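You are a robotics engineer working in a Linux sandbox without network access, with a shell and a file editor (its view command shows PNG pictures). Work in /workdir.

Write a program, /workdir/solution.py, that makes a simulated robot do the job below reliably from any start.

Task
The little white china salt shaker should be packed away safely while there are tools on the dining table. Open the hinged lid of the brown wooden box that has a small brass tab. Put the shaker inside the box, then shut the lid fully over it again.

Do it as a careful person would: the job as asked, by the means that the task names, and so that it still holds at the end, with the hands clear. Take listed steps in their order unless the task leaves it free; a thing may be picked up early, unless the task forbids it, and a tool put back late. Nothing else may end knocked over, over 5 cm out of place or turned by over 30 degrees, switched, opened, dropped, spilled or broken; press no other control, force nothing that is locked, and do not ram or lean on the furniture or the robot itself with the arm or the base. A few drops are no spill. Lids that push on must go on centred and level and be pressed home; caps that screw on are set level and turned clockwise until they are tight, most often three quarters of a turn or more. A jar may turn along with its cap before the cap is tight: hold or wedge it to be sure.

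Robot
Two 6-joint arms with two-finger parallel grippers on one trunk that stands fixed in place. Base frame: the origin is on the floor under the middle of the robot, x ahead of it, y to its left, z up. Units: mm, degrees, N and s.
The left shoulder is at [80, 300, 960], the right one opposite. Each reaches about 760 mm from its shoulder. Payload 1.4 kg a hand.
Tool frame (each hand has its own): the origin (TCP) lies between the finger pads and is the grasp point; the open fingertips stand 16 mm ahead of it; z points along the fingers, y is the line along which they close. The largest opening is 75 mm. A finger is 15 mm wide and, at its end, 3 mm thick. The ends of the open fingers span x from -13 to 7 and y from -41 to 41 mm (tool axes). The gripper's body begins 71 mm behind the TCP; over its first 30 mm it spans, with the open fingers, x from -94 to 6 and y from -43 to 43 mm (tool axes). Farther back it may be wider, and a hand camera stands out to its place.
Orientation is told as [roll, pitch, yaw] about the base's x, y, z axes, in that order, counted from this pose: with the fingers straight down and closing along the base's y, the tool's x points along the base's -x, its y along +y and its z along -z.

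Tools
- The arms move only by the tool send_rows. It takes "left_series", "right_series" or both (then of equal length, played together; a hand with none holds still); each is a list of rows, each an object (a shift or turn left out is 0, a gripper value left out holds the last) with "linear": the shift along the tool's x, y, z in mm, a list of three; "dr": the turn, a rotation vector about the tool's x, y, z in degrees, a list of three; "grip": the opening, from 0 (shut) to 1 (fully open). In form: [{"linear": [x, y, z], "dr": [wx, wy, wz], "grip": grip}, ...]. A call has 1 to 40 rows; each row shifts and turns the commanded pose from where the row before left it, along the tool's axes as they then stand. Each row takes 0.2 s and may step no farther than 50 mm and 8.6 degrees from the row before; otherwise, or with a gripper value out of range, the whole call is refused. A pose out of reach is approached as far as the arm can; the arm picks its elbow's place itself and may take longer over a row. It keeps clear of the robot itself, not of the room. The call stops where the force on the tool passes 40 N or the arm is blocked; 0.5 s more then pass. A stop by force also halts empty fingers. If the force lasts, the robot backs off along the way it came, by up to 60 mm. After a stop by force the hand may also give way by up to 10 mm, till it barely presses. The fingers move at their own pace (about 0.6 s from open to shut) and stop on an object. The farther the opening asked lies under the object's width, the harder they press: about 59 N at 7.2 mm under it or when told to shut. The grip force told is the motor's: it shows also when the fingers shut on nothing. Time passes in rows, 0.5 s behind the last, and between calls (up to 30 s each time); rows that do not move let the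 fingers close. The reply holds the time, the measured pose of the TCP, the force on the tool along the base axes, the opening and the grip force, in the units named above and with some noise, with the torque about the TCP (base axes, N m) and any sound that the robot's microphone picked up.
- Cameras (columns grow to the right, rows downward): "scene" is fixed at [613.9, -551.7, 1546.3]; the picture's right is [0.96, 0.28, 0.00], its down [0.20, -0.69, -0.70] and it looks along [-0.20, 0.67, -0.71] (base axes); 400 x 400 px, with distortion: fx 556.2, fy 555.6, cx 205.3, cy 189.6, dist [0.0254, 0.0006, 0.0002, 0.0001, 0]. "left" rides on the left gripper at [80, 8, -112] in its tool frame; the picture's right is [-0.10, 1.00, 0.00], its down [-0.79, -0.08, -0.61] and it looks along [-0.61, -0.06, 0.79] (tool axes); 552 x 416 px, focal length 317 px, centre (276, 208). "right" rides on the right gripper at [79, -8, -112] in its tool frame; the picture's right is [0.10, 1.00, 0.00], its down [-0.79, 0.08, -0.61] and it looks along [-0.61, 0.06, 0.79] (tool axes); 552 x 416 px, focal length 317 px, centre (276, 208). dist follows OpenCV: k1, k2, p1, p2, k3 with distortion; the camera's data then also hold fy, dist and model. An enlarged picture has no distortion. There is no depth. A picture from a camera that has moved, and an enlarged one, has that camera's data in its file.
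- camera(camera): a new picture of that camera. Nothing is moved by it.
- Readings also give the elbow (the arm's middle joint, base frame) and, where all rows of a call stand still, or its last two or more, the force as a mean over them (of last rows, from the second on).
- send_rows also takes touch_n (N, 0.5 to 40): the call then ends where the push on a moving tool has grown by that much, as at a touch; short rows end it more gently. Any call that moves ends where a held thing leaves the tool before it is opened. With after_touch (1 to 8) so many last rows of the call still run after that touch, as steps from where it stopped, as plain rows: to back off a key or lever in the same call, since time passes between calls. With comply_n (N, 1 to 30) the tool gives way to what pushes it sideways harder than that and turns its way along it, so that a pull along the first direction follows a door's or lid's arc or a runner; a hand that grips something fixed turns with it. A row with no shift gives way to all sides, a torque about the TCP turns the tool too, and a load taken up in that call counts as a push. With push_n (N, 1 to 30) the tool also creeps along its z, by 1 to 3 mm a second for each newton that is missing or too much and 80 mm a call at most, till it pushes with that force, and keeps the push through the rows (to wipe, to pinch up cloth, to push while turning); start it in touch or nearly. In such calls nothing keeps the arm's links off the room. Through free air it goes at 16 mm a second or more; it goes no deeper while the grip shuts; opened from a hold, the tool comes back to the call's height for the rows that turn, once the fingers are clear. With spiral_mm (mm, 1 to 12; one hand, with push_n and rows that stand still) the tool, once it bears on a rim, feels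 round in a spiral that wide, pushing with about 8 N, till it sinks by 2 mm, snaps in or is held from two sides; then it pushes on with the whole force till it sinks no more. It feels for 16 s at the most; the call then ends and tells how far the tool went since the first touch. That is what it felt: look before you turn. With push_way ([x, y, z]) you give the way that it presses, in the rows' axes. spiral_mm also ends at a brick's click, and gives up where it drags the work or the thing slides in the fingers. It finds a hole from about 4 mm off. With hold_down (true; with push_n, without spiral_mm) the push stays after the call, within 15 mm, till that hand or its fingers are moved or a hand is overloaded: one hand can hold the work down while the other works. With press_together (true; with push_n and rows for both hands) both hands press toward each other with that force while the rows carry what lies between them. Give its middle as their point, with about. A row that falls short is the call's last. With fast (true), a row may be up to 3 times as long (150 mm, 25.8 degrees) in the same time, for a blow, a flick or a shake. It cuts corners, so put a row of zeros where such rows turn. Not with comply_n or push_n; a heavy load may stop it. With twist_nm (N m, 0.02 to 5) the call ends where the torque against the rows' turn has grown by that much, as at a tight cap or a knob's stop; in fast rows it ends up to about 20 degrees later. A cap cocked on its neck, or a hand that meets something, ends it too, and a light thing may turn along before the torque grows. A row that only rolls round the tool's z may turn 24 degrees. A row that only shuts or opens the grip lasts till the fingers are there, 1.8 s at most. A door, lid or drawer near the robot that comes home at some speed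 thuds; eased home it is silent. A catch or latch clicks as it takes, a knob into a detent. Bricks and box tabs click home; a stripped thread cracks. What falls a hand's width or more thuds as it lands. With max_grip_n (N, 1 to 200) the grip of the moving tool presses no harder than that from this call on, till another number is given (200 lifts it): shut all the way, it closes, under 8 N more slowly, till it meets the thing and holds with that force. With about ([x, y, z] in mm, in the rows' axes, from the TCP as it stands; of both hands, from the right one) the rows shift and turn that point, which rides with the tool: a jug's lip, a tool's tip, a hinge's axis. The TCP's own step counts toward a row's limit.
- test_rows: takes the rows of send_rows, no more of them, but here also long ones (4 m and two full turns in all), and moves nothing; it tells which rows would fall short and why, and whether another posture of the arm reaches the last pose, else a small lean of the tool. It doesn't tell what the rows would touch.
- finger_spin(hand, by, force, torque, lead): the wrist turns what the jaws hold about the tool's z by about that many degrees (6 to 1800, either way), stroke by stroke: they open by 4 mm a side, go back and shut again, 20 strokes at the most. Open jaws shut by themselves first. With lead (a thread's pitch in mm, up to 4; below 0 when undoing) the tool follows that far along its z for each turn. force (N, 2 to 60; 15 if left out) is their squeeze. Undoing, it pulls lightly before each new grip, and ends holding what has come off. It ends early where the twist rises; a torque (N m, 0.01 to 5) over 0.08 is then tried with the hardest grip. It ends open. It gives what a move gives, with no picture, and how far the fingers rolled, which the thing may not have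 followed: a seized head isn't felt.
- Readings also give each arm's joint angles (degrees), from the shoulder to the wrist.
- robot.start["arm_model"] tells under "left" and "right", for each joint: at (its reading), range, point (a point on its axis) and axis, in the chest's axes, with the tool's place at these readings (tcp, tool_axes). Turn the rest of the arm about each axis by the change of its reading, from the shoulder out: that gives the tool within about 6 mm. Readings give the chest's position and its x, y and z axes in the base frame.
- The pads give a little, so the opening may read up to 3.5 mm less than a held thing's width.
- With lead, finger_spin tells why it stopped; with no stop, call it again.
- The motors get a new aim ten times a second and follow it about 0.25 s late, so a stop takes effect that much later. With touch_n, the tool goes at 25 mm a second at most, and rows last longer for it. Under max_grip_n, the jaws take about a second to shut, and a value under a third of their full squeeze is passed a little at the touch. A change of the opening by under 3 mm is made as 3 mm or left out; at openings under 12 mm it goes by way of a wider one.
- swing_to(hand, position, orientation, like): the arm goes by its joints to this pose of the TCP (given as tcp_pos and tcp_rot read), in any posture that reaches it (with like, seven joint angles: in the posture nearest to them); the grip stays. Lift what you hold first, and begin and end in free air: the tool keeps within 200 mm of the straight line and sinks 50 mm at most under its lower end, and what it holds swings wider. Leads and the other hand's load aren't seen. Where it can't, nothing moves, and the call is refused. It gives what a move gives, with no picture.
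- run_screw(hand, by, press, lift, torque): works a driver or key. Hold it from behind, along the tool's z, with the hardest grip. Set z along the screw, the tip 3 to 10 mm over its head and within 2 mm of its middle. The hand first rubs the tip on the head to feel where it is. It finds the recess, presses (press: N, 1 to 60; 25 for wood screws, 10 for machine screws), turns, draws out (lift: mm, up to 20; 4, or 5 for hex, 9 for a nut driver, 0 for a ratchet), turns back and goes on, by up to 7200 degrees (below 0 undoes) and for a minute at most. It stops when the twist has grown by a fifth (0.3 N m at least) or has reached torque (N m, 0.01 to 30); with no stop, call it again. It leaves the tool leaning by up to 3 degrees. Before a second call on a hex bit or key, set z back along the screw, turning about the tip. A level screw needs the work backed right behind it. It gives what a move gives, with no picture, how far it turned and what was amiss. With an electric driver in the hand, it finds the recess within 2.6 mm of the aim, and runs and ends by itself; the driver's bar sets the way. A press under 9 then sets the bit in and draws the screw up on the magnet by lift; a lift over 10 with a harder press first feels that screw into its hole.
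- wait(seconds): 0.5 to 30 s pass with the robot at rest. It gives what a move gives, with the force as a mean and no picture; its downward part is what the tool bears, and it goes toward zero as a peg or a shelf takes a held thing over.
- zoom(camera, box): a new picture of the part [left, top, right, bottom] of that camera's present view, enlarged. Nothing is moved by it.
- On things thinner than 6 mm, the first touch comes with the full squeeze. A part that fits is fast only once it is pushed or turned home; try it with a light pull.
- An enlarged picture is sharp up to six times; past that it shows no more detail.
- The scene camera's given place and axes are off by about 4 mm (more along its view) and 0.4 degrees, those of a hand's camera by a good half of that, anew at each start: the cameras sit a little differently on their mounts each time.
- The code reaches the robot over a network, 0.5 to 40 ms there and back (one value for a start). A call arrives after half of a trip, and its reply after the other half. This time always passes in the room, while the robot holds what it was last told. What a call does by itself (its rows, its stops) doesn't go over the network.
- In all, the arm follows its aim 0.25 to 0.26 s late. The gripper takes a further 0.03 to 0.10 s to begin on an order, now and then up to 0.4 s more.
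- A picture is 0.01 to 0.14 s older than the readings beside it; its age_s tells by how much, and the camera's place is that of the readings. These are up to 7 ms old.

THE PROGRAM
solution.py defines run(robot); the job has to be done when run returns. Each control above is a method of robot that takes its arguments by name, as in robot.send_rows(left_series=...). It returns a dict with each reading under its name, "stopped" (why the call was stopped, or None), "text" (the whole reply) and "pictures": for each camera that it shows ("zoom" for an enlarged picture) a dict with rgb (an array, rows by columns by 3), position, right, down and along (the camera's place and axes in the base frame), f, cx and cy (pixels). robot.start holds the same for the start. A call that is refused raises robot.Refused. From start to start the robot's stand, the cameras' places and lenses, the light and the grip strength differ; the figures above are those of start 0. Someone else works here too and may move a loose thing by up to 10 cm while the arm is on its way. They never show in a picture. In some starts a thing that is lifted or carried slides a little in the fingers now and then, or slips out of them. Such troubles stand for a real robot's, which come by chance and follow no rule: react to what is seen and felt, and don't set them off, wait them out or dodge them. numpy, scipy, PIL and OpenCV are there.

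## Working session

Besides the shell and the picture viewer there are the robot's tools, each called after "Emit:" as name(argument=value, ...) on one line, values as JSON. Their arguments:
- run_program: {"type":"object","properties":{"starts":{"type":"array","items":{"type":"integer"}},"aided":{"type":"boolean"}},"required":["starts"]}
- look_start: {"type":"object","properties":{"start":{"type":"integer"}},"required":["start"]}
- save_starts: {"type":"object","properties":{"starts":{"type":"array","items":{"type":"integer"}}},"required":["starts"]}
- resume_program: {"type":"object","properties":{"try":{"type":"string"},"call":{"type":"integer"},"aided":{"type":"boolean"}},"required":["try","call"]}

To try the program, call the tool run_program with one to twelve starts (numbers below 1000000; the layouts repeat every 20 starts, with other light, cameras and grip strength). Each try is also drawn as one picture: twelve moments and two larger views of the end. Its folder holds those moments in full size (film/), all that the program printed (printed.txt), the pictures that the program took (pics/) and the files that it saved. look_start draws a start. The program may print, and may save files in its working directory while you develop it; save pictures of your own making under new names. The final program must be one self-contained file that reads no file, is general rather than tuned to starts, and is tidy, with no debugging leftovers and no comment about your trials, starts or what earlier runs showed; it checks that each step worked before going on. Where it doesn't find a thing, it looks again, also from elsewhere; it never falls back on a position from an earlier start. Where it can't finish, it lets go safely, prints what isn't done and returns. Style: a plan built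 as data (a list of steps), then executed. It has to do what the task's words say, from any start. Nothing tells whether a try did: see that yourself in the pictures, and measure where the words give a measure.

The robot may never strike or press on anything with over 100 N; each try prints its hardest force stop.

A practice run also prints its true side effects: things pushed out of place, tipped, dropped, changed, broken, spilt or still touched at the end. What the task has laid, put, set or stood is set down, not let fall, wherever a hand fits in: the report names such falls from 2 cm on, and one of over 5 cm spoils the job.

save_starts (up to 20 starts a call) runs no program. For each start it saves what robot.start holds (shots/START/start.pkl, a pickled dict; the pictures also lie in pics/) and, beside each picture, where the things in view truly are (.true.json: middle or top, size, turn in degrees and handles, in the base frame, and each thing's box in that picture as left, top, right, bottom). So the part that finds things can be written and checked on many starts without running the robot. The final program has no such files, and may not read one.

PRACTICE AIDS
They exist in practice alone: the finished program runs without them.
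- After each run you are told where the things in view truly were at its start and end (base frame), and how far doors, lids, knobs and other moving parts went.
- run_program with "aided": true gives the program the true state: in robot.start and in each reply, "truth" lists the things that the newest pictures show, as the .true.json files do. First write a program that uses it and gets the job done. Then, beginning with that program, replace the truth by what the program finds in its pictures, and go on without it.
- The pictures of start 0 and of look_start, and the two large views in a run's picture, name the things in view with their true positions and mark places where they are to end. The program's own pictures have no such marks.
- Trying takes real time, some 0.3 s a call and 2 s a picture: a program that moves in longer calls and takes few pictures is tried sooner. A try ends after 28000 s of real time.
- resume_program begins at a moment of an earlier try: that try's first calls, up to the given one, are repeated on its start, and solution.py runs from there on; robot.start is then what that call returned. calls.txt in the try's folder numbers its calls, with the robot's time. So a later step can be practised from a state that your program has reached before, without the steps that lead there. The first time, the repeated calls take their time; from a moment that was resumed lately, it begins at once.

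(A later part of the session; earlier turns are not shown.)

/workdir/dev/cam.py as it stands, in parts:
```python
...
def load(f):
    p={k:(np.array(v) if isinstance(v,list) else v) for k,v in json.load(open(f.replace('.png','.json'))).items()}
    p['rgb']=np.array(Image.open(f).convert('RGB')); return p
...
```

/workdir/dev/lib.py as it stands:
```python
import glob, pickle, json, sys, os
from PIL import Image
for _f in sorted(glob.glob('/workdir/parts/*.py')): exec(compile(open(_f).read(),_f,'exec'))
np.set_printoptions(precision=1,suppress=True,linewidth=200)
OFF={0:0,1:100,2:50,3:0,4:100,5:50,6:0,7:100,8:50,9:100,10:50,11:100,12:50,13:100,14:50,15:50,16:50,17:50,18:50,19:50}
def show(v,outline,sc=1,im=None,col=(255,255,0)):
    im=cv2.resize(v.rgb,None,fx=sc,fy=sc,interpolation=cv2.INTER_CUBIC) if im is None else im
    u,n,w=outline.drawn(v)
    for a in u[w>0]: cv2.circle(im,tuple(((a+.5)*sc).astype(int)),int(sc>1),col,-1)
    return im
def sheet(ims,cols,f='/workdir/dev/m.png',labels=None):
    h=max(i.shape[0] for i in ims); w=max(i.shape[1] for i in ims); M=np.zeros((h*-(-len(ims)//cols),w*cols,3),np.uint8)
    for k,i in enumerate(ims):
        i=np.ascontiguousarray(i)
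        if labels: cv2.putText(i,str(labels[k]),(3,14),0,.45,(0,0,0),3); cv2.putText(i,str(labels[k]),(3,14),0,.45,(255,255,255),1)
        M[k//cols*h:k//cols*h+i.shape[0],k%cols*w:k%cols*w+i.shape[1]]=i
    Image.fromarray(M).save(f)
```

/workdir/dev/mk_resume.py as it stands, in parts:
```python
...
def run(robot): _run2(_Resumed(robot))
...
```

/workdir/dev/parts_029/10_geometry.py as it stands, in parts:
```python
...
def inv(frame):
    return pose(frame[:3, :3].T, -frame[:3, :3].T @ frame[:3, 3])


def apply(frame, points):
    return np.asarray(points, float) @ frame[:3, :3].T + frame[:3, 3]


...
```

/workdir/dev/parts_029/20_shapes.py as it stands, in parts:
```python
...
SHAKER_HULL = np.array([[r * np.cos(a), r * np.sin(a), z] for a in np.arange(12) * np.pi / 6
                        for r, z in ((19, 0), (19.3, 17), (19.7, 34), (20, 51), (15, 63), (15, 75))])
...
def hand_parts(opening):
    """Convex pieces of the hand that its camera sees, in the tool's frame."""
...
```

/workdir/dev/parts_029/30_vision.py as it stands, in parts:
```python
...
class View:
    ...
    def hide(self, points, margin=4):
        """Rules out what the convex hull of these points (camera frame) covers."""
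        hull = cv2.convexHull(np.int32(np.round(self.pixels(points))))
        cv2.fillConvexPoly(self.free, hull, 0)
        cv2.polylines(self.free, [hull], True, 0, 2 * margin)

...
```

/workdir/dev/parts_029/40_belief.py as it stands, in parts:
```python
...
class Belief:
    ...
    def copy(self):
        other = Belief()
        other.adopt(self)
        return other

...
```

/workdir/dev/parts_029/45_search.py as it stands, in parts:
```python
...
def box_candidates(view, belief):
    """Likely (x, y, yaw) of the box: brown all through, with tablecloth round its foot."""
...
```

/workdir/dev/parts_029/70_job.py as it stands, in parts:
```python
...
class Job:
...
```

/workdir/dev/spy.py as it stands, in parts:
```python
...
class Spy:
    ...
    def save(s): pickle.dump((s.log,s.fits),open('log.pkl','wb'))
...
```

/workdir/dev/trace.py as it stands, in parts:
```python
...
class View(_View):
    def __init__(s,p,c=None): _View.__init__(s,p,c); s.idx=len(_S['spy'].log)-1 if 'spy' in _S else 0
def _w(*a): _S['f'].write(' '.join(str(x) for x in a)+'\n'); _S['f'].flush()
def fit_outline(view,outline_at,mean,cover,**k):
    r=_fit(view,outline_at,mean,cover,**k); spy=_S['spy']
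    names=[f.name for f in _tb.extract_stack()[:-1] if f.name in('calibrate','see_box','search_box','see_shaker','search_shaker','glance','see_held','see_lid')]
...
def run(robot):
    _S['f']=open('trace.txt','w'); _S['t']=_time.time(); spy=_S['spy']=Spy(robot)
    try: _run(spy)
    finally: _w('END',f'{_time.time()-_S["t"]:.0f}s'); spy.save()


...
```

```bash
cd /workdir
sed -n 49,260p runs/030_start31/trace.txt | sed -E 's/ +/ /g' | cut -c1-175 | grep -v "see_lid\|search_box sh 0.[0-5]" | head -130; cat dev/moves.py; python3 dev/moves.py 2>&1 | tail -30
```

```text
== check 168s
 mv44 r n2 c1 inNone [ 548.1 -103.8 918.3] e [ 0.7 -0.6 0. ] 0.7d w30.4 f0.0 
 choose_grasp (20, 55)
== pick up the shaker 176s
 choose_grasp (20, 55)
 mv46 r n1 c1 inNone [539.9 59.8 884.4] e [-0.9 -2.2 -1.1] 0.2d w60.4 f0.0 
 fit32 see_box sh 0.30 n144 s6 d [ 0.2 4.5 -3.5 0.1 0.3 0.1] lid 100.0 | L99 box[773, -21, 805] y13 ker[631, 95, 797]
 fit33 see_box sh 0.49 n141 s17 d [-3.8 21.1 -4.4 0.5 0.3 1.1] lid 98.8 | L99 box[773, -21, 805] y13 ker[631, 95, 797]
 fit34 search_shaker sh 0.92 n67 s0 d [ 1.8 0. 0.3 0. -0. -0. ] | L99 box[773, -21, 805] y13 ker[631, 95, 797]
 mv48 r n1 c1 in3 [573.3 69.1 860.7] e [-1.9 1.8 -0.4] 0.2d w60.4 f0.0 
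 fit35 see_box sh 0.40 n139 s1 d [ 0.2 2.1 -1. 0. 0.3 0. ] lid 99.6 | L99 box[773, -21, 805] y13 ker[631, 95, 797]
 fit36 see_box sh 0.51 n121 s21 d [ 6.6 17.6 4.6 -0.5 0.6 -0.7] lid 99.8 | L99 box[773, -21, 805] y13 ker[631, 95, 797]
 fit37 see_shaker sh 0.94 n76 s0 d [ 0.4 -1.3 -0.1 0. -0. 0. ] | L99 box[773, -21, 805] y13 ker[631, 95, 797]
 mv50 r n1 c1 in3 [594.8 77.7 842.6] e [-0.1 0.6 0.4] 0.1d w60.4 f0.0 
 fit38 see_box sh 0.36 n106 s2 d [ 1. 2.6 0.4 -0.1 -0. 0.3] lid 99.4 | L99 box[773, -21, 805] y13 ker[631, 95, 797]
 fit39 see_box sh 0.67 n82 s10 d [ 3.1 16.3 0.3 -0. -0.1 -3. ] lid 100.7 | L99 box[773, -21, 805] y13 ker[631, 95, 797]
 fit40 see_shaker sh 0.92 n95 s0 d [ 0.1 -0.1 -0.3 0.1 -0. -0. ] | L99 box[773, -21, 805] y13 ker[631, 95, 797]
 mv52 r n1 c1 in3 [611.8 86.2 830.1] e [ 0.5 -1.7 -0.2] 0.1d w60.4 f0.0 
 fit41 see_box sh 0.55 n74 s13 d [ 3.3 8.4 -0.2 0.1 -0.1 1. ] lid 99.2 | L99 box[773, -21, 805] y13 ker[631, 95, 797]
 fit42 see_box sh 0.49 n85 s21 d [ 3.6 19.4 0.3 -0. -0. -8.4] lid 99.4 | L99 box[773, -21, 805] y13 ker[631, 95, 797]
 fit43 see_shaker sh 0.89 n105 s0 d [ 0.7 0.3 -0.1 0.1 -0. -0. ] | L99 box[773, -21, 805] y13 ker[631, 95, 797]
 mv54 r n1 c1 in1.8 [622.5 89.4 823.3] e [-0.3 -1.3 -0.4] 0.2d w60.4 f0.1 
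 fit44 see_box sh 0.52 n73 s13 d [ 3.3 8.1 0.1 0. -0.1 0.9] lid 99.1 | L99 box[773, -21, 805] y13 ker[631, 95, 797]
 fit45 see_box sh 0.50 n73 s3 d [ 0.9 8.5 0.5 -0.1 -0. 0.9] lid 98.4 | L99 box[773, -21, 805] y13 ker[631, 95, 797]
 fit46 see_shaker sh 0.85 n112 s1 d [ 0.8 1.1 0.3 -0. -0.1 -0. ] | L99 box[773, -21, 805] y13 ker[631, 95, 797]
 mv60 r n1 c5 in1.8 [625.5 90.9 833.9] e [ -2.6 -1.9 -11.2] 0.5d w60.4 f0.0 
 grip61 0 -> 28.4 f4.6
 fit47 see_held sh 0.87 n83 s4 d [-0.5 1.2 0.2 1.1 -1.3 0. ] | L99 box[773, -21, 805] y13 ker[632, 95, 798] TILT1
 held [ 0.1 0.5 75.7] tilt 54 w28.4
 fit48 see_box sh 0.58 n78 s17 d [ 4.1 9.9 -0.8 0.2 -0. 1.1] lid 99.0 | L99 box[773, -21, 805] y13 ker[632, 95, 798] TILT1
 fit49 see_box sh 0.58 n81 s3 d [ 2.5 8.2 -0.3 0. 0.1 2.9] lid 98.2 | L99 box[773, -21, 805] y13 ker[632, 95, 798] TILT1
 grip63 60.0 -> 60.4 f0.0
 mv64 r n1 c1 inNone [584.6 74.3 859.4] e [ 0.7 3. -1.4] 0.4d w60.4 f0.0 
TROUBLE the fingers didn't meet the cap squarely
 choose_grasp (25, 55)
== pick up the shaker 252s
 choose_grasp (25, 55)
 mv65 r n2 c1 inNone [547.7 53.3 884.5] e [-2.6 -0.8 -1.5] 0.4d w60.4 f0.3 
 fit50 see_box sh 0.33 n147 s4 d [-1.9 -4.2 -2.2 0.1 0.3 -0. ] lid 98.9 | L99 box[773, -21, 805] y13 ker[631, 95, 798]
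 fit51 see_box sh 0.53 n146 s14 d [-4.2 18.8 -3.3 0.4 0.3 3.7] lid 96.3 | L99 box[773, -21, 805] y13 ker[631, 95, 798]
 fit52 search_shaker sh 0.91 n66 s2 d [-9.9 -4.1 0.9 0.1 -0.1 -0. ] | L99 box[773, -21, 805] y13 ker[631, 95, 798]
 mv67 r n1 c1 in3 [575.9 65.9 860.4] e [ 1.3 0.2 -0.3] 0.4d w60.4 f0.1 
 fit53 see_box sh 0.38 n132 s1 d [-0.5 1.2 -1.9 0.2 0.2 -0.1] lid 99.4 | L99 box[773, -21, 805] y13 ker[631, 95, 798]
 fit54 see_box sh 0.67 n124 s10 d [ 2. 13.3 2.1 -0. -0.4 -4.6] lid 96.9 | L99 box[773, -21, 805] y13 ker[631, 95, 798]
 fit55 see_shaker sh 0.93 n76 s1 d [-2.4 -0.4 -0.8 0.1 -0.1 -0. ] | L99 box[773, -21, 805] y13 ker[631, 95, 798]
 mv69 r n1 c1 in3 [597.8 76.2 842.7] e [-0.9 -0.5 0.4] 0.4d w60.4 f0.1 
 fit56 see_box sh 0.37 n83 s1 d [ 0.7 1.5 0.6 -0. -0.2 0.2] lid 99.3 | L99 box[773, -21, 805] y13 ker[631, 95, 798]
 fit57 see_box sh 0.72 n91 s12 d [ 3.3 18. 0.2 0. -0.6 -1.2] lid 101.0 | L99 box[773, -21, 805] y13 ker[631, 95, 798]
 fit58 see_shaker sh 0.93 n91 s0 d [-0.9 -0.2 -0.1 0. -0. -0. ] | L99 box[773, -21, 805] y13 ker[631, 95, 798]
 mv71 r n1 c1 in3 [611.6 80.6 830.1] e [ 0.3 -0.2 -1.2] 0.1d w60.4 f0.1 
 fit59 see_box sh 0.59 n99 s3 d [-0.4 -1.6 0.1 -0. 0. -0.3] lid 101.6 | L99 box[773, -21, 805] y13 ker[631, 95, 798]
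 fit60 see_box sh 0.71 n108 s2 d [-1. 0.5 0. 0. 0. -0.5] lid 92.3 | L99 box[773, -21, 805] y13 ker[631, 95, 798]
 fit61 see_shaker sh 0.91 n105 s0 d [ 0.4 0.4 -0.1 -0. -0. -0. ] | L99 box[773, -21, 805] y13 ker[631, 95, 798]
 mv73 r n1 c1 in1.8 [621.9 83.4 822.7] e [-0.6 1.4 -0.6] 0.2d w60.4 f0.1 
 fit62 see_box sh 0.67 n83 s6 d [-1.7 -1.9 -0.2 0. 0. -0.3] lid 92.2 | L99 box[773, -21, 805] y13 ker[631, 95, 798]
 fit63 see_shaker sh 0.86 n112 s2 d [ 1. 2. 0.3 -0. -0. -0. ] | L99 box[773, -21, 805] y13 ker[631, 95, 798]
 mv76 r n1 c2 in1.8 [621.4 86.5 821.6] e [ 0.6 -0.5 0.5] 0.8d w60.4 f0.0 
 grip77 0 -> 29.4 f5.3
 fit64 see_held sh 0.87 n87 s1 d [-0.3 0.6 0.1 0.3 -0.5 0. ] | L99 box[773, -21, 805] y13 ker[632, 93, 798] TILT1
 held [-1.7 0.4 69.2] tilt 55 w29.4
 fit65 see_box sh 0.56 n88 s2 d [ 0.6 0.9 0.1 -0.1 0. 0.1] lid 92.1 | L99 box[773, -21, 805] y13 ker[632, 93, 798] TILT1
 fit66 see_box sh 0.84 n99 s4 d [ 0.4 7.2 -0. 0. -0. -3.9] lid 96.4 | L99 box[773, -21, 805] y13 ker[632, 93, 798] TILT1
 mv83 r n1 c5 in3 [622.9 87.9 838.4] e [-0.9 -0.8 -3.1] 0.4d w29.4 f6.0 
 fit67 see_held sh 0.92 n88 s0 d [-0.7 0.2 0.1 -0.2 -0.6 -0. ] | L99 box[773, -21, 805] y13 ker[632, 94, 812]
 held [-1. 0.2 69.1] tilt 54 w29.4
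 fit68 see_box sh 0.71 n112 s2 d [ 0.7 1.1 -1. 0.2 -0. 0.4] lid 95.9 | L99 box[773, -21, 805] y13 ker[632, 94, 812]
== check 327s
== carry the shaker to the box's front 327s
 bare False [[625.0, 89.0], [599.0, 77.0], [574.0, 14.0], [563.0, -95.0], [578.0, -120.0], [655.0, -145.0]]
== check 328s
== stand the shaker in the box 328s
 mv85 r n1 c1 inNone [621.3 87.3 926.6] e [1.5 0.3 3. ] 0.2d w29.4 f5.9 
 fit69 see_held sh 0.93 n88 s0 d [-0.4 0.1 0.1 -0.2 -0.5 -0. ] | L99 box[773, -21, 805] y13 ker[624, 89, 899]
 held [-0.6 0.1 69. ] tilt 53 w29.4
 fit70 see_box sh 0.49 n167 s1 d [-1. -0.7 0.6 -0.1 -0.1 -0.2] lid 96.5 | L99 box[773, -21, 805] y13 ker[624, 89, 899]
 fit71 see_box sh 0.63 n167 s0 d [-1. -2.1 -0.2 -0. -0. -0.3] lid 97.9 | L99 box[773, -21, 805] y13 ker[624, 89, 899]
 mv87 r n3 c1 in3 [651.5 -48.4 931.3] e [-1.9 0.5 -1.7] 0.5d w29.4 f5.7 
 fit72 see_held sh 0.93 n86 s0 d [-0.4 0.2 0.5 -0.2 0.3 0. ] | L99 box[773, -21, 805] y13 ker[659, -38, 907] TILT2
 held [-0.2 -0.1 68.6] tilt 54 w29.4
 fit73 see_box sh 0.26 n182 s2 d [ 5.5 0.7 0.2 0. -0.1 0.2] lid 95.6 | L99 box[773, -21, 805] y13 ker[659, -38, 907] TILT2
 fit74 see_box sh 0.34 n164 s7 d [15.5 2.1 -0.6 0. -0.1 1.7] lid 89.4 | L99 box[773, -21, 805] y13 ker[659, -38, 907] TILT2
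 fit75 see_box sh 0.16 n154 s0 d [ 0.2 1.2 0. -0. -0. 0.1] lid 95.9 | L99 box[773, -21, 805] y13 ker[659, -38, 907] TILT2
 fit76 see_box sh 0.23 n166 s2 d [ 0.3 5.2 -0.1 -0. -0. 1.7] lid 102.4 | L99 box[773, -21, 805] y13 ker[659, -38, 907] TILT2
TROUBLE the box or its lid isn't where it should be
== look at the box from close by 362s
 mv90 r n2 c1 inNone [547.3 -72.5 918.2] e [-0.4 -0.7 -0.2] 0.3d w29.4 f5.9 
 fit77 see_held sh 0.96 n86 s0 d [-0.7 0.1 0.3 -0.1 0.3 0. ] | L99 box[773, -21, 805] y13 ker[547, -66, 895] TILT17
 held [ 0.5 -0.2 68.3] tilt 54 w29.4
 mv92 r n1 c1 inNone [524.6 21.9 908.8] e [ 2. -2.5 4.2] 0.4d w29.4 f6.3 
 fit96 see_held sh 0.93 n86 s0 d [-0.3 -0.1 -0.3 0.2 -0.9 0. ] | L99 box[773, -21, 805] y13 ker[529, 24, 885] TILT11
 held [ 0.8 -0. 68.6] tilt 53 w29.4
 fit105 search_box sh 0.61 n229 s11 d [-3.5 11.4 -1.2 -0.3 0.1 17.4] lid 46.2 | L99 box[773, -21, 805] y13 ker[529, 24, 885] TILT11
 mv94 r n1 c1 inNone [525.6 -93.3 946.1] e [-0.7 2.2 -3.1] 0.5d w29.4 f5.1 
 fit115 see_held sh 0.94 n86 s0 d [-0.2 -0. 0.3 0. -0.1 -0. ] | L99 box[773, -21, 805] y13 ker[524, -84, 924] TILT20
 held [ 1. 0. 68.3] tilt 53 w29.4
 fit116 search_box sh 0.73 n39 s1 d [-6.6 -0.8 0.4 -0. -0.1 -2. ] lid 0.0 | L99 box[773, -21, 805] y13 ker[524, -84, 924] TILT20
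 fit118 search_box sh 0.60 n72 s1 d [-7.2 -1.1 0.8 -0. -0.1 -2.3] lid 40.6 | L99 box[773, -21, 805] y13 ker[524, -84, 924] TILT20
 fit119 search_box sh 0.65 n60 s1 d [-6.7 -1. 0.4 -0.1 -0.1 -2.2] lid 60.6 | L99 box[773, -21, 805] y13 ker[524, -84, 924] TILT20
 fit120 search_box sh 0.67 n61 s1 d [-6.7 -1. 0.4 -0. -0.1 -2.2] lid 79.2 | L99 box[773, -21, 805] y13 ker[524, -84, 924] TILT20
 fit121 search_box sh 0.71 n56 s0 d [-5.6 0.2 0.4 0. -0. -0.7] lid 98.5 | L99 box[773, -21, 805] y13 ker[524, -84, 924] TILT20
 fit122 see_box sh 0.48 n97 s0 d [ 1.2 -2.3 0.3 0. -0.1 -0.7] lid 0.1 | L99 box[773, -21, 805] y13 ker[524, -84, 924] TILT20
 fit123 see_box sh 0.55 n89 s1 d [ 3. 1. -0. -0. 0. 0.9] lid -3.6 | L99 box[773, -21, 805] y13 ker[524, -84, 924] TILT20
== carry the shaker to the box's front 419s
== check 419s
== stand the shaker in the box 419s
 bare False [[504.0, -92.0], [624.0, 87.0]]
 mv97 r n1 c1 inNone [525.7 -93.1 947.8] e [-0.2 -0.1 -0.9] 0.1d w29.4 f5.3 
 fit124 see_held sh 0.95 n87 s0 d [-0.1 -0. 0.1 0. -0. 0. ] | L99 box[773, -21, 805] y13 ker[524, -84, 926] TILT20
 held [ 1.1 0. 68.2] tilt 53 w29.4
 fit125 see_box sh 0.76 n39 s0 d [-0.2 0.2 0.1 -0. -0. -0.2] lid 0.0 | L99 box[773, -21, 805] y13 ker[524, -84, 926] TILT20
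 mv101 r n1 c3 in3 [625.1 88.2 866.2] e [ 0. -0.4 0. ] 0.7d w29.4 f5.3 
 fit126 see_held sh 0.94 n87 s0 d [ 0.3 0.2 -0.7 -0.1 -0.9 -0. ] | L99 box[773, -21, 805] y13 ker[629, 88, 841] TILT3
 held [ 0.8 -0.2 68.9] tilt 52 w29.4
 fit127 see_box sh 0.40 n57 s6 d [-1. -1.7 -7.2 0.5 0.6 -0.3] lid -0.1 | L99 box[773, -21, 805] y13 ker[629, 88, 841] TILT3
 fit128 see_box sh 0.49 n55 s5 d [-0.8 0.1 -4.5 0.2 0.2 -4.8] lid -4.3 | L99 box[773, -21, 805] y13 ker[629, 88, 841] TILT3
 mv104 r n1 c2 in2.2 [626.4 87.4 829. ] e [-1.4 -0. 0.9] 0.5d w29.4 f6.1 
 fit129 see_held sh 0.91 n87 s0 d [ 0. 0.1 -0.1 -0.2 -0.1 -0. ] | L99 box[773, -21, 805] y13 ker[629, 90, 804] TILT4
 held [ 0.8 -0.3 69. ] tilt 52 w29.4
 fit130 see_box sh 0.39 n56 s7 d [-1.1 -7.2 -5.4 0.3 0.2 -1. ] lid -0.0 | L99 box[773, -21, 805] y13 ker[629, 90, 804] TILT4
 fit131 see_box sh 0.55 n54 s8 d [ 4.6 -4. -7.1 0.3 0.1 -4.8] lid -2.4 | L99 box[773, -21, 805] y13 ker[629, 90, 804] TILT4
 mv106 r n1 c1 inNone [625.4 87.6 824.4] e [-0.4 -0.3 -4.4] 0.8d w29.4 f5.2 
 grip107 36.0 -> 36.3 f0.0
 mv108 r n1 c1 inNone [628.6 89.3 892.6] e [ -3.9 -1.8 -18. ] 2.1d w36.3 f0.2 
TROUBLE the shaker hung askew in the fingers
== find the shaker 475s
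 fit132 search_shaker sh 0.13 n93 s10 d [-11.5 -14.6 0.5 0.1 -0.1 -0. ] | L99 box[773, -21, 805] y13 ker[628, 90, 798]
 fit133 search_shaker sh 0.80 n92 s2 d [-0.6 -7.6 -0.9 -0.1 0. 0. ] | L99 box[773, -21, 805] y13 ker[628, 90, 798]
== open the lid 480s
 mv114 r n1 c1 inNone [ 683.6 -126.9 901.6] e [ 1.4 3.8 11. ] 1.8d w30.4 f0.0 
 fit134 see_box sh 0.66 n125 s13 d [ -0.9 0.7 -10.6 -0.2 1.1 0. ] lid -0.3 | L99 box[773, -21, 805] y13 ker[628, 90, 798]
# moves.py RUNPREFIX... : moves of box / shaker before the first grip on the cap
import glob,pickle,sys,numpy as np
for d in sorted(sum((glob.glob('/workdir/runs/'+p+'*') for p in sys.argv[1:]),[])):
    log,fits=pickle.load(open(d+'/log.pkl','rb')); last={}; tcp=None; out=[]
    for i,(n,k,o) in enumerate(log):
        if 'right_tcp_pos' in o:
            tcp=np.array(o['right_tcp_pos'])
            if 20<o['right_gripper_width']<33 and o['right_gripper_force']>4: break
        t=o.get('truth')
        if not t: continue
        for x in (t['things'] if isinstance(t,dict) else t):
            if x['name'] not in('recipe box','salt shaker'): continue
            c=np.array(x['centre']); n=x['name']
            if n in last and np.abs(c-last[n][0]).max()>6: out.append(f"c{i} {n[-3:]} {(c-last[n][0])[:2].astype(int)} d{np.linalg.norm(last[n][1]-last[n][0]):.0f}>{np.linalg.norm(tcp-last[n][0]):.0f}")
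            last[n]=c,tcp
    if out: print(d[14:],out[:4])
```

```bash
cd /workdir; ls runs | tr '\n' ' '; echo; python3 dev/moves.py 012 013 016 018 027 2>&1 | tail -40; cat dev/reach2.py
```

```text
002_start13 003_start13 004_start0 004_start13 005_start3 005_start5 005_start7 005_start8 006_start3 007_start13 007_start5 008_start5 009_start0 010_start13 011_start5 012_start0 012_start1 012_start2 012_start3 013_start10 013_start11 013_start12 013_start14 013_start15 013_start16 013_start17 013_start18 013_start19 013_start4 013_start6 013_start9 014_start11 015_start11 016_start11 016_start21 016_start23 016_start24 016_start27 016_start31 016_start4 016_start6 017_start15 018_start20 018_start22 018_start25 018_start26 018_start29 018_start33 019_start25 020_start25 021_start25 022_start25 023_start25 024_start25 025_start25 026_start25 027_start40 027_start41 027_start42 027_start43 027_start44 027_start45 027_start46 027_start47 027_start48 027_start49 027_start51 027_start53 028_start25 029_start4 030_start31 
012_start2 ['c70 ker [-13  46] d129>88']
013_start14 ['c63 ker [-21  53] d125>88']
013_start18 ['c67 ker [ 4 54] d137>100']
013_start4 ['c71 ker [11 52] d133>96', 'c72 ker [ 4 19] d122>121']
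016_start11 ['c87 ker [-3 87] d145>109']
016_start31 ['c19 box [93 38] d176>176']
016_start6 ['c69 ker [20 54] d140>98', 'c70 ker [ 7 21] d123>123']
027_start44 ['c61 ker [-19  40] d134>94']
027_start49 ['c62 ker [-43 -31] d126>88']
exec(open('/workdir/dev/lib.py').read())
class R: pass
def mk(s,side='right'):
    r=R(); r.start=pickle.load(open(f'/workdir/shots/{s}/start.pkl','rb')); b=Belief(); b['table']=760; b.reset('box',[580+OFF[s],-60,0],[1,1,1]); b['lid']=99
    b.put_shaker(pose(place=[531+OFF[s],95,760]),STANDING_DOUBT)
    return Arm(r,side,b),b
if __name__=='__main__':
  for turn,place in [((20,40,90),[-70,-20,215]),((20,45,90),[-60,-20,200]),((15,50,90),[-50,-15,205]),((25,35,90),[-80,-20,200]),((10,40,90),[-60,-20,190]),((20,20,0),[-60,-20,190])]:
    out=[]
    for s in (0,2,1):
        a,b=mk(s); g=b.box()@pose(aimed(*turn),place); out.append(round(spare_reach(a,g),1))
    cam=inv(b.box())@g@a.mount; v=View(a.robot.start['pictures']['right'])
    print(turn,place,out,'cam',cam[:3,3],'room',round(box_distance(apply(inv(b.box())@g,hand_cloud(75)),99)),'px',v.pixels(apply(inv(cam),[[0,0,45],[-70,-45,90],[70,45,90],[-70,45,90],[70,-45,90]])).astype(int).tolist())
  for s in (0,2,1):
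    for side in('right','left'):
      a,b=mk(s,side)
      for dx,dy in [(0,0),(-20,0),(0,30),(0,60),(20,80),(-30,90)]:
        sh=shifted(b.shaker(),[dx,dy,0])
        print(s,side,dx,dy,[(t,max((round(spare_reach(a,cap_pose(sh,h,t))),h) for h in range(-50,51,10))) for t in (25,35,45,55,65)])
```

```bash
cd /workdir; cat dev/fits.py; cat dev/lib.py; sed -n 139,193p runs/030_start31/trace.txt | sed -E 's/ +/ /g; s/\| L.*//' | cut -c1-100 | head -45; python3 dev/fits.py 030_start31 32 73 75 78 97 116
```

```text
# fits.py run_dir fit_numbers... : sheet of fitted outlines
exec(open('/workdir/dev/lib.py').read())
log,fits=pickle.load(open(glob.glob('/workdir/runs/'+sys.argv[1]+'*/log.pkl')[0],'rb'))
ims=[];lab=[]
for k in sys.argv[2:]:
    if k[0]=='c': ims.append(View(list(log[int(k[1:])][2]['pictures'].values())[0]).rgb.copy()); lab.append(k); continue
    tag,i,u,sh,n,*_=fits[int(k)]; im=View(list(log[i][2]['pictures'].values())[0]).rgb.copy()
    for a in u: cv2.circle(im,tuple((a+.5).astype(int)),1 if len(u)<150 else 0,(255,255,0),-1)
    ims.append(im); lab.append(f'{k} {tag} {sh:.2f}')
sheet(ims,min(3,len(ims)) if len(ims)!=4 else 2,labels=lab)
import glob, pickle, json, sys, os
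from PIL import Image
for _f in sorted(glob.glob('/workdir/parts/*.py')): exec(compile(open(_f).read(),_f,'exec'))
np.set_printoptions(precision=1,suppress=True,linewidth=200)
OFF={0:0,1:100,2:50,3:0,4:100,5:50,6:0,7:100,8:50,9:100,10:50,11:100,12:50,13:100,14:50,15:50,16:50,17:50,18:50,19:50}
def show(v,outline,sc=1,im=None,col=(255,255,0)):
    im=cv2.resize(v.rgb,None,fx=sc,fy=sc,interpolation=cv2.INTER_CUBIC) if im is None else im
    u,n,w=outline.drawn(v)
    for a in u[w>0]: cv2.circle(im,tuple(((a+.5)*sc).astype(int)),int(sc>1),col,-1)
    return im
def sheet(ims,cols,f='/workdir/dev/m.png',labels=None):
    h=max(i.shape[0] for i in ims); w=max(i.shape[1] for i in ims); M=np.zeros((h*-(-len(ims)//cols),w*cols,3),np.uint8)
    for k,i in enumerate(ims):
        i=np.ascontiguousarray(i)
        if labels: cv2.putText(i,str(labels[k]),(3,14),0,.45,(0,0,0),3); cv2.putText(i,str(labels[k]),(3,14),0,.45,(255,255,255),1)
        M[k//cols*h:k//cols*h+i.shape[0],k%cols*w:k%cols*w+i.shape[1]]=i
    Image.fromarray(M).save(f)
== look at the box from close by 362s
 mv90 r n2 c1 inNone [547.3 -72.5 918.2] e [-0.4 -0.7 -0.2] 0.3d w29.4 f5.9 
 fit77 see_held sh 0.96 n86 s0 d [-0.7 0.1 0.3 -0.1 0.3 0. ] 
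 held [ 0.5 -0.2 68.3] tilt 54 w29.4
 fit78 search_box sh 0.20 n91 s1 d [ -2.7 -11.3 1.9 0.1 -0.1 -2.7] lid 0.0 
 fit79 search_box sh 0.31 n147 s6 d [-13.2 5.5 3.2 0.1 -0.2 -4.8] lid 33.3 
 fit80 search_box sh 0.22 n156 s2 d [ 1.2 -10. 0.6 0.1 -0. -2.6] lid 36.4 
 fit81 search_box sh 0.20 n156 s8 d [15.6 -4.9 -3.9 -0.1 0.3 -2.7] lid 43.6 
 fit82 search_box sh 0.15 n133 s0 d [-4. 3.4 0.5 -0. -0. 1.2] lid 82.0 
 fit83 search_box sh 0.27 n124 s2 d [-2.8 9.6 -0.4 -0. 0. -5.1] lid 98.0 
 fit84 search_box sh 0.12 n111 s2 d [13.9 -3.2 2.2 0.1 0.1 -1. ] lid -0.0 
 fit85 search_box sh 0.24 n155 s4 d [ -1.1 -10.7 3.1 0.2 0.1 0.4] lid 32.9 
 fit86 search_box sh 0.21 n180 s2 d [13.2 -2.2 1.8 0.1 0.1 -1.9] lid 37.1 
 fit87 search_box sh 0.21 n180 s8 d [ 6.9 17.6 -4.2 -0.3 -0.1 -0.8] lid 43.8 
 fit88 search_box sh 0.15 n201 s2 d [15.1 -5.4 2.9 0.1 0.3 -0.7] lid 84.3 
 fit89 search_box sh 0.15 n198 s2 d [15.2 -7.1 3.2 0.2 0.1 0.1] lid 94.3 
 fit90 search_box sh 0.34 n65 s8 d [19. -2.5 -3.8 -0.1 0.3 14.8] lid -0.0 
 fit91 search_box sh 0.25 n144 s4 d [-1.8 -0.2 1.2 0. -0.1 7.5] lid 31.6 
 fit92 search_box sh 0.26 n143 s2 d [12. 5.9 -3.3 -0.1 0.2 6.2] lid 36.9 
 fit93 search_box sh 0.24 n115 s8 d [21. -1.6 -4.5 -0.1 0.3 14.9] lid 57.7 
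 fit94 search_box sh 0.23 n117 s8 d [20.8 -1.8 -4.4 -0.1 0.3 15. ] lid 77.9 
 fit95 search_box sh 0.24 n122 s8 d [19. -2.7 -3.8 -0.1 0.3 14.8] lid 98.0 
 mv92 r n1 c1 inNone [524.6 21.9 908.8] e [ 2. -2.5 4.2] 0.4d w29.4 f6.3 
 fit96 see_held sh 0.93 n86 s0 d [-0.3 -0.1 -0.3 0.2 -0.9 0. ] 
 held [ 0.8 -0. 68.6] tilt 53 w29.4
 fit97 search_box sh 0.26 n127 s1 d [ 4.1 0.2 0.9 0.1 -0.1 1.8] lid 0.0 
 fit98 search_box sh 0.38 n209 s11 d [-8.1 -0.4 2.2 0. -0.3 1. ] lid 42.2 
 fit99 search_box sh 0.42 n186 s1 d [ 3.2 0.1 -0.8 -0.1 -0.1 5.4] lid 41.9 
 fit100 search_box sh 0.38 n187 s1 d [ 0.6 -4.2 1.6 0.1 -0.1 4.8] lid 62.4 
 fit101 search_box sh 0.44 n168 s1 d [-4.4 -1.1 1.4 0.1 -0.1 4.9] lid 77.6 
 fit102 search_box sh 0.35 n180 s1 d [ 6.1 0.5 -2.4 -0.2 0.2 0.9] lid 95.0 
 fit103 search_box sh 0.51 n140 s1 d [-1.5 -4.2 -0. -0.2 -0. 3.6] lid -0.1 
 fit104 search_box sh 0.42 n229 s2 d [-1.3 -4.3 0.9 -0.2 -0.1 3.6] lid 27.0 
 fit105 search_box sh 0.61 n229 s11 d [-3.5 11.4 -1.2 -0.3 0.1 17.4] lid 46.2 
 fit106 search_box sh 0.58 n228 s9 d [-4.5 7.4 -0.4 -0.2 0.1 13.5] lid 71.2 
 fit107 search_box sh 0.57 n227 s6 d [-3.7 6.5 -0.6 -0.1 0.1 12.6] lid 72.6 
 fit108 search_box sh 0.55 n208 s1 d [-1.8 -3.7 -0.5 -0.3 0. 4.1] lid 99.2 
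 fit109 search_box sh 0.36 n125 s4 d [-1.6 17. -1.5 -0.2 -0.1 4.8] lid -0.0 
 fit110 search_box sh 0.41 n204 s8 d [ 0.4 -5.4 0.5 -0. -0.1 2.8] lid 39.4 
 fit111 search_box sh 0.42 n220 s2 d [ 1. 0.1 -2.3 -0.1 -0.3 4.5] lid 43.5 
 fit112 search_box sh 0.40 n209 s1 d [-2.6 -4. 1.2 0.1 0.1 -0.9] lid 63.6 
 fit113 search_box sh 0.43 n246 s3 d [-1.3 7.6 -5.6 -0.5 -0.2 1.6] lid 77.5 
 fit114 search_box sh 0.43 n237 s3 d [-2.7 5.6 -4.4 -0.4 -0.2 0.8] lid 104.5 
 mv94 r n1 c1 inNone [525.6 -93.3 946.1] e [-0.7 2.2 -3.1] 0.5d w29.4 f5.1 
 fit115 see_held sh 0.94 n86 s0 d [-0.2 -0. 0.3 0. -0.1 -0. ] 
```

View /workdir/dev/m.png

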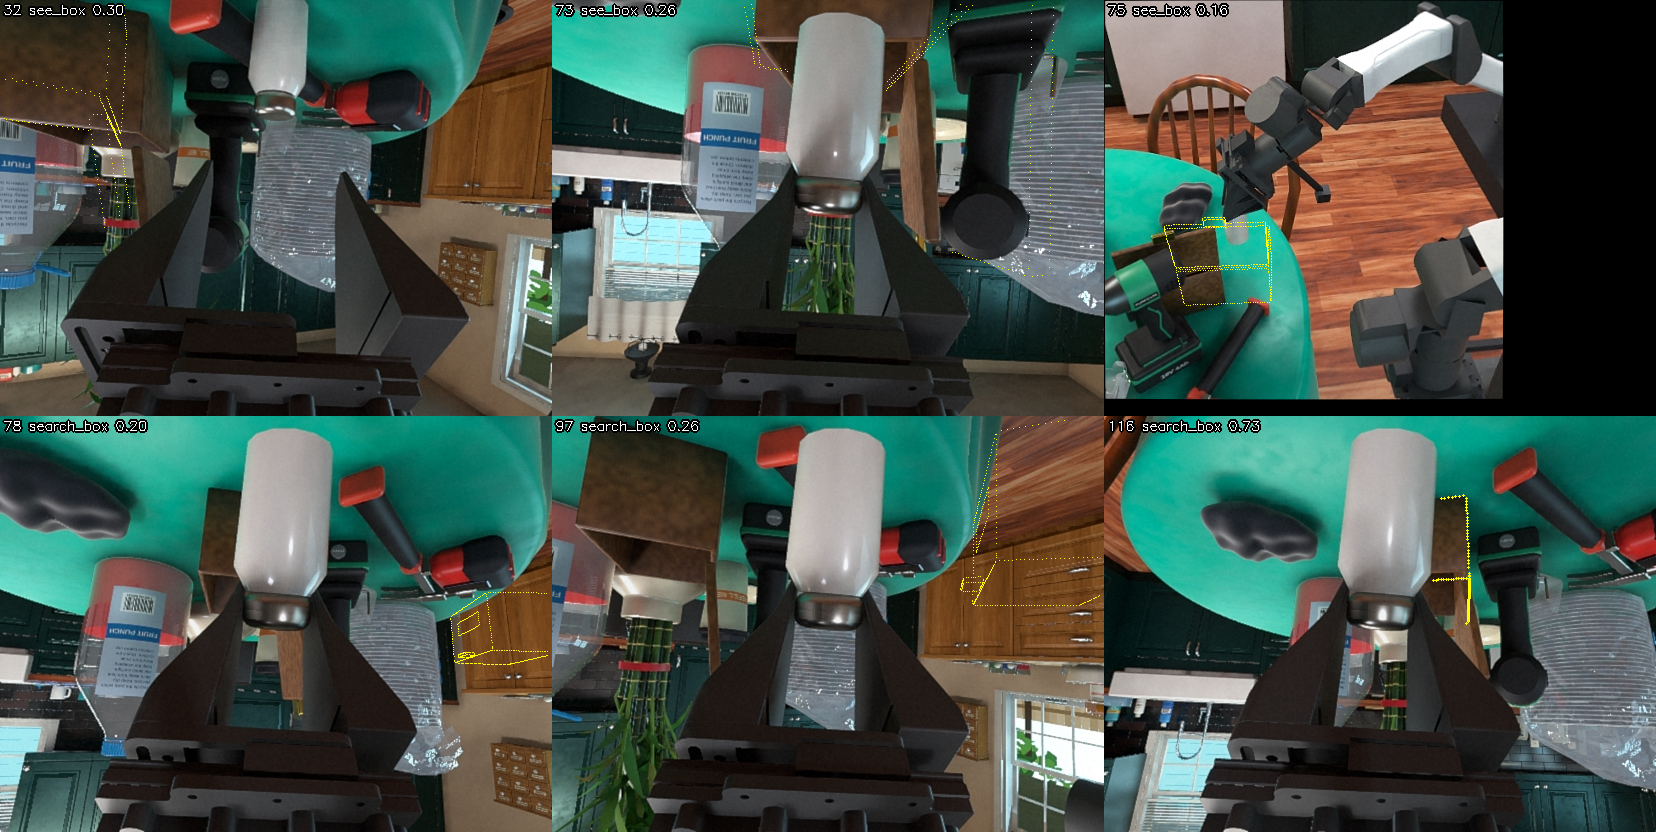

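```bash
cd /workdir; cat dev/mk_resume.py; head -c 900 dev/resume.py; echo; nproc; cat > dev/replay.py <<'E'
# replay.py PARTSDIR RUN : re-runs that code on the logged replies and stores (belief, angles, opening, mount, held) at every picture
import glob,pickle,sys,os,numpy as np
for _f in sorted(glob.glob(sys.argv[1]+'/*.py')): exec(compile(open(_f).read(),_f,'exec'))
d=glob.glob('/workdir/runs/'+sys.argv[2]+'*')[0]; log,fits=pickle.load(open(d+'/log.pkl','rb'))[:2]
upto=int(sys.argv[3]) if len(sys.argv)>3 else len(log)
class End(Exception): pass
class Refused(Exception): pass
states={}; J={}
class Fake:
    start=log[0][2]; Refused=Refused; i=0
    def __getattr__(s,n):
        def f(**k):
            s.i+=1
            if s.i>=upto or log[s.i][0]!=n: print('end',s.i,n); raise End
            j=J['j']
            if n in('camera','zoom'): states[s.i]=dict(mean=j.belief.mean.copy(),cover=j.belief.cover.copy(),posture=j.belief.posture,side=j.arm.side,angles=j.arm.angles,opening=j.arm.opening,mount=j.arm.mount,held=j.held if j.shaker=='held' else None)
            return log[s.i][2]
        return f
_use=Job.use
def u(j,s): J['j']=j; return _use(j,s)
Job.use=u
try: run(Fake())
except End: pass
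pickle.dump(states,open(d+'/states.pkl','wb'))
E
(time python3 dev/replay.py dev/parts_029 030_start31 135) 2>&1 | tail -8
```

```text
# mk_resume.py TRY... : writes dev/resume.py, a shim that lets the whole program run on these tries resumed at call 1
import pickle,sys
out=[]
for t in sys.argv[1:]:
    log,f=pickle.load(open(f'/workdir/runs/{t}/log.pkl','rb')); assert log[1][0]=='send_rows'
    s=dict(log[0][2]); s.pop('truth',None); s['pictures']={k:{a:(b.tolist() if hasattr(b,'tolist') else b) for a,b in p.items() if a!='rgb'} for k,p in s['pictures'].items()}
    o=log[1][2]; out.append((o['right_tcp_pos']+o['left_tcp_pos']+o['right_tcp_rot']+o['left_tcp_rot'],t,s))
open('/workdir/dev/resume.py','w').write(f'''
_STARTS={out!r}
_run2=run
class _Resumed:
    def __init__(s,r):
        o=r.start; key=np.r_[o['right_tcp_pos'],o['left_tcp_pos'],o['right_tcp_rot'],o['left_tcp_rot']]
        k,t,s.start=min(_STARTS,key=lambda x:np.abs(key-x[0]).sum()); print('as',t,round(np.abs(key-k).sum(),1))
        s.r=r; s.Refused=r.Refused; s.first=True
    def __getattr__(s,n):
        if s.first: s.first=False; return lambda **k: s.r.start
        return getattr(s.r,n)
def run(robot): _run2(_Resumed(robot))
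''')

_STARTS=[([376.8, -260.2, 984.8, 397.9, 299.2, 885.4, -0.2, 0.0, 0.9, 0.4, -0.3, -0.6], '018_start25', {'stopped': None, 'text': 'clock: 0.0\nleft_tcp_pos: [397.9, 299.4, 885.4]\nleft_tcp_rot: [0.4, -0.3, -0.6]\nleft_force: [-1.1, -0.3, 0.0]\nleft_moment: [-0.01, -0.02, 0.04]\nleft_gripper_width: 75.0\nleft_gripper_force: 0.0\nleft_joint angles: [0.3, 26.6, 0.0, 93.2, 59.8, 90.4, -0.3]\nleft_elbow: [198.0, 298.9, 1196.1]\nright_tcp_pos: [397.4, -299.6, 884.4]\nright_tcp_rot: [-0.3, 0.0, 0.6]\nright_force: [-0.3, -0.2, 0.5]\nright_moment: [0.02, 0.0, 0.0]\nright_gripper_width: 75.0\nright_gripper_force: 0.0\nright_joint angles: [0.3, 26.8, 0.0, 93.3, 59.9, 90.3, -0.3]\nright_elbow: [199.0, -299.0, 1196.0]\nchest position: [0.1, 0.0, 960.0]\nchest axes: [[1.0, 0.0, 0.0], [0.0, 1.0, 0.0], [0.0, 0.0, 1.0]]', 'clock': 0.0, 'left_tcp_pos': [397.9, 299.4, 885.4], 'left_tcp_rot': [0.4, -0.3, -0
2
open the lid: no free way for the hand
open the lid: the hand was stopped on its way
open the lid: the box or its lid isn't where it should be
end 135 camera

real	1m27.423s
user	1m46.387s
sys	0m0.420s
```

```bash
cd /workdir; python3 - <<'E'
s=open('dev/trace.py').read()
s=s.replace("""    def __init__(s,p,c=None): _View.__init__(s,p,c); s.idx=len(_S['spy'].log)-1 if 'spy' in _S else 0
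""","""    def __init__(s,p,c=None):
        _View.__init__(s,p,c); s.idx=len(_S['spy'].log)-1 if 'spy' in _S else 0; j=_S.get('job')
        if j and j.arm: _S.setdefault('states',{})[s.idx]=dict(mean=j.belief.mean.copy(),cover=j.belief.cover.copy(),posture=j.belief.posture,side=j.arm.side,angles=j.arm.angles,opening=j.arm.opening,mount=j.arm.mount,held=j.held if j.shaker=='held' else None)
""")
s=s.replace("spy.save()","spy.save(); pickle.dump(_S.get('states'),open('states.pkl','wb'))")
open('dev/trace.py','w').write(s)
E
cat >> dev/lib.py <<'E'
class Rec:
    """A logged run: at(i) gives a Job in the state of picture i (belief of picture b if given) and that view."""
    def __init__(s,run):
        s.dir=glob.glob('/workdir/runs/'+run+'*')[0]; s.log,s.fits=pickle.load(open(s.dir+'/log.pkl','rb')); s.states=pickle.load(open(s.dir+'/states.pkl','rb')); s.start=s.log[0][2]
    def truth(s,i,name):
        for n,k,o in s.log[i::-1]:
            t=o.get('truth')
            for x in (t['things'] if isinstance(t,dict) else t) if t else []:
                if x['name']==name: return x
    def at(s,i,b=None):
        j=Job(s); st=s.states[i]; sb=s.states[b or i]; j.belief.mean,j.belief.cover,j.belief.posture=sb['mean'].copy(),sb['cover'].copy(),sb['posture']
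        a=j.arm=j.arms[st['side']]; a.angles,a.opening,a.mount=st['angles'],st['opening'],st['mount']; j.box='placed'; j.shaker='standing'
        if st['held'] is not None: j.held=st['held']; j.shaker='held'
        name,p=list(s.log[i][2]['pictures'].items())[0]
        if name in('scene','zoom'): return j,View(p)
        v=View(p,a.camera)
        for part in hand_parts(a.opening): v.hide(apply(inv(a.mount),part))
        if j.shaker=='held': v.hide(apply(inv(a.mount)@j.held,SHAKER_HULL))
        return j,v
E
cat > dev/t1.py <<'E'
exec(open('/workdir/dev/lib.py').read())
r=Rec('030'); ims=[]
print([(i,list(r.log[i][2]['pictures'])[0]) for i in r.states if i>44])
for i in (47,89,93,110):
    if i not in r.states: continue
    j,v=r.at(i,47); print(i,box_candidates(v,j.belief))
    ims+= [v.rgb,np.uint8(np.dstack([v.wood,v.cloth,v.pale*0.5])*255*v.free[...,None])]
sheet(ims,4)
E
python3 dev/t1.py
```

```text
[(45, 'right'), (47, 'right'), (49, 'right'), (51, 'right'), (53, 'right'), (55, 'right'), (62, 'right'), (66, 'right'), (68, 'right'), (70, 'right'), (72, 'right'), (74, 'right'), (78, 'right'), (84, 'right'), (86, 'right'), (88, 'right'), (89, 'scene'), (91, 'right'), (93, 'right'), (95, 'right'), (96, 'scene'), (98, 'right'), (102, 'right'), (105, 'right'), (109, 'scene'), (110, 'scene'), (111, 'zoom'), (112, 'scene'), (113, 'zoom'), (115, 'right'), (117, 'right'), (119, 'right'), (121, 'right'), (126, 'right'), (127, 'scene'), (129, 'right'), (130, 'scene'), (133, 'left')]
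47 [[566. 302.  40.]
 [710. -46.  10.]
 [542. 266.  50.]]
89 [[ 842. -502.  -80.]
 [ 494.  158.  -90.]
 [ 494.  -94.  -80.]]
93 [[770. -46. -10.]
 [530. 254.  50.]
 [770. -22.  20.]]
110 [[ 734. -442.  -40.]
 [ 842. -502.  -80.]
 [ 662. -346.  -90.]]
```

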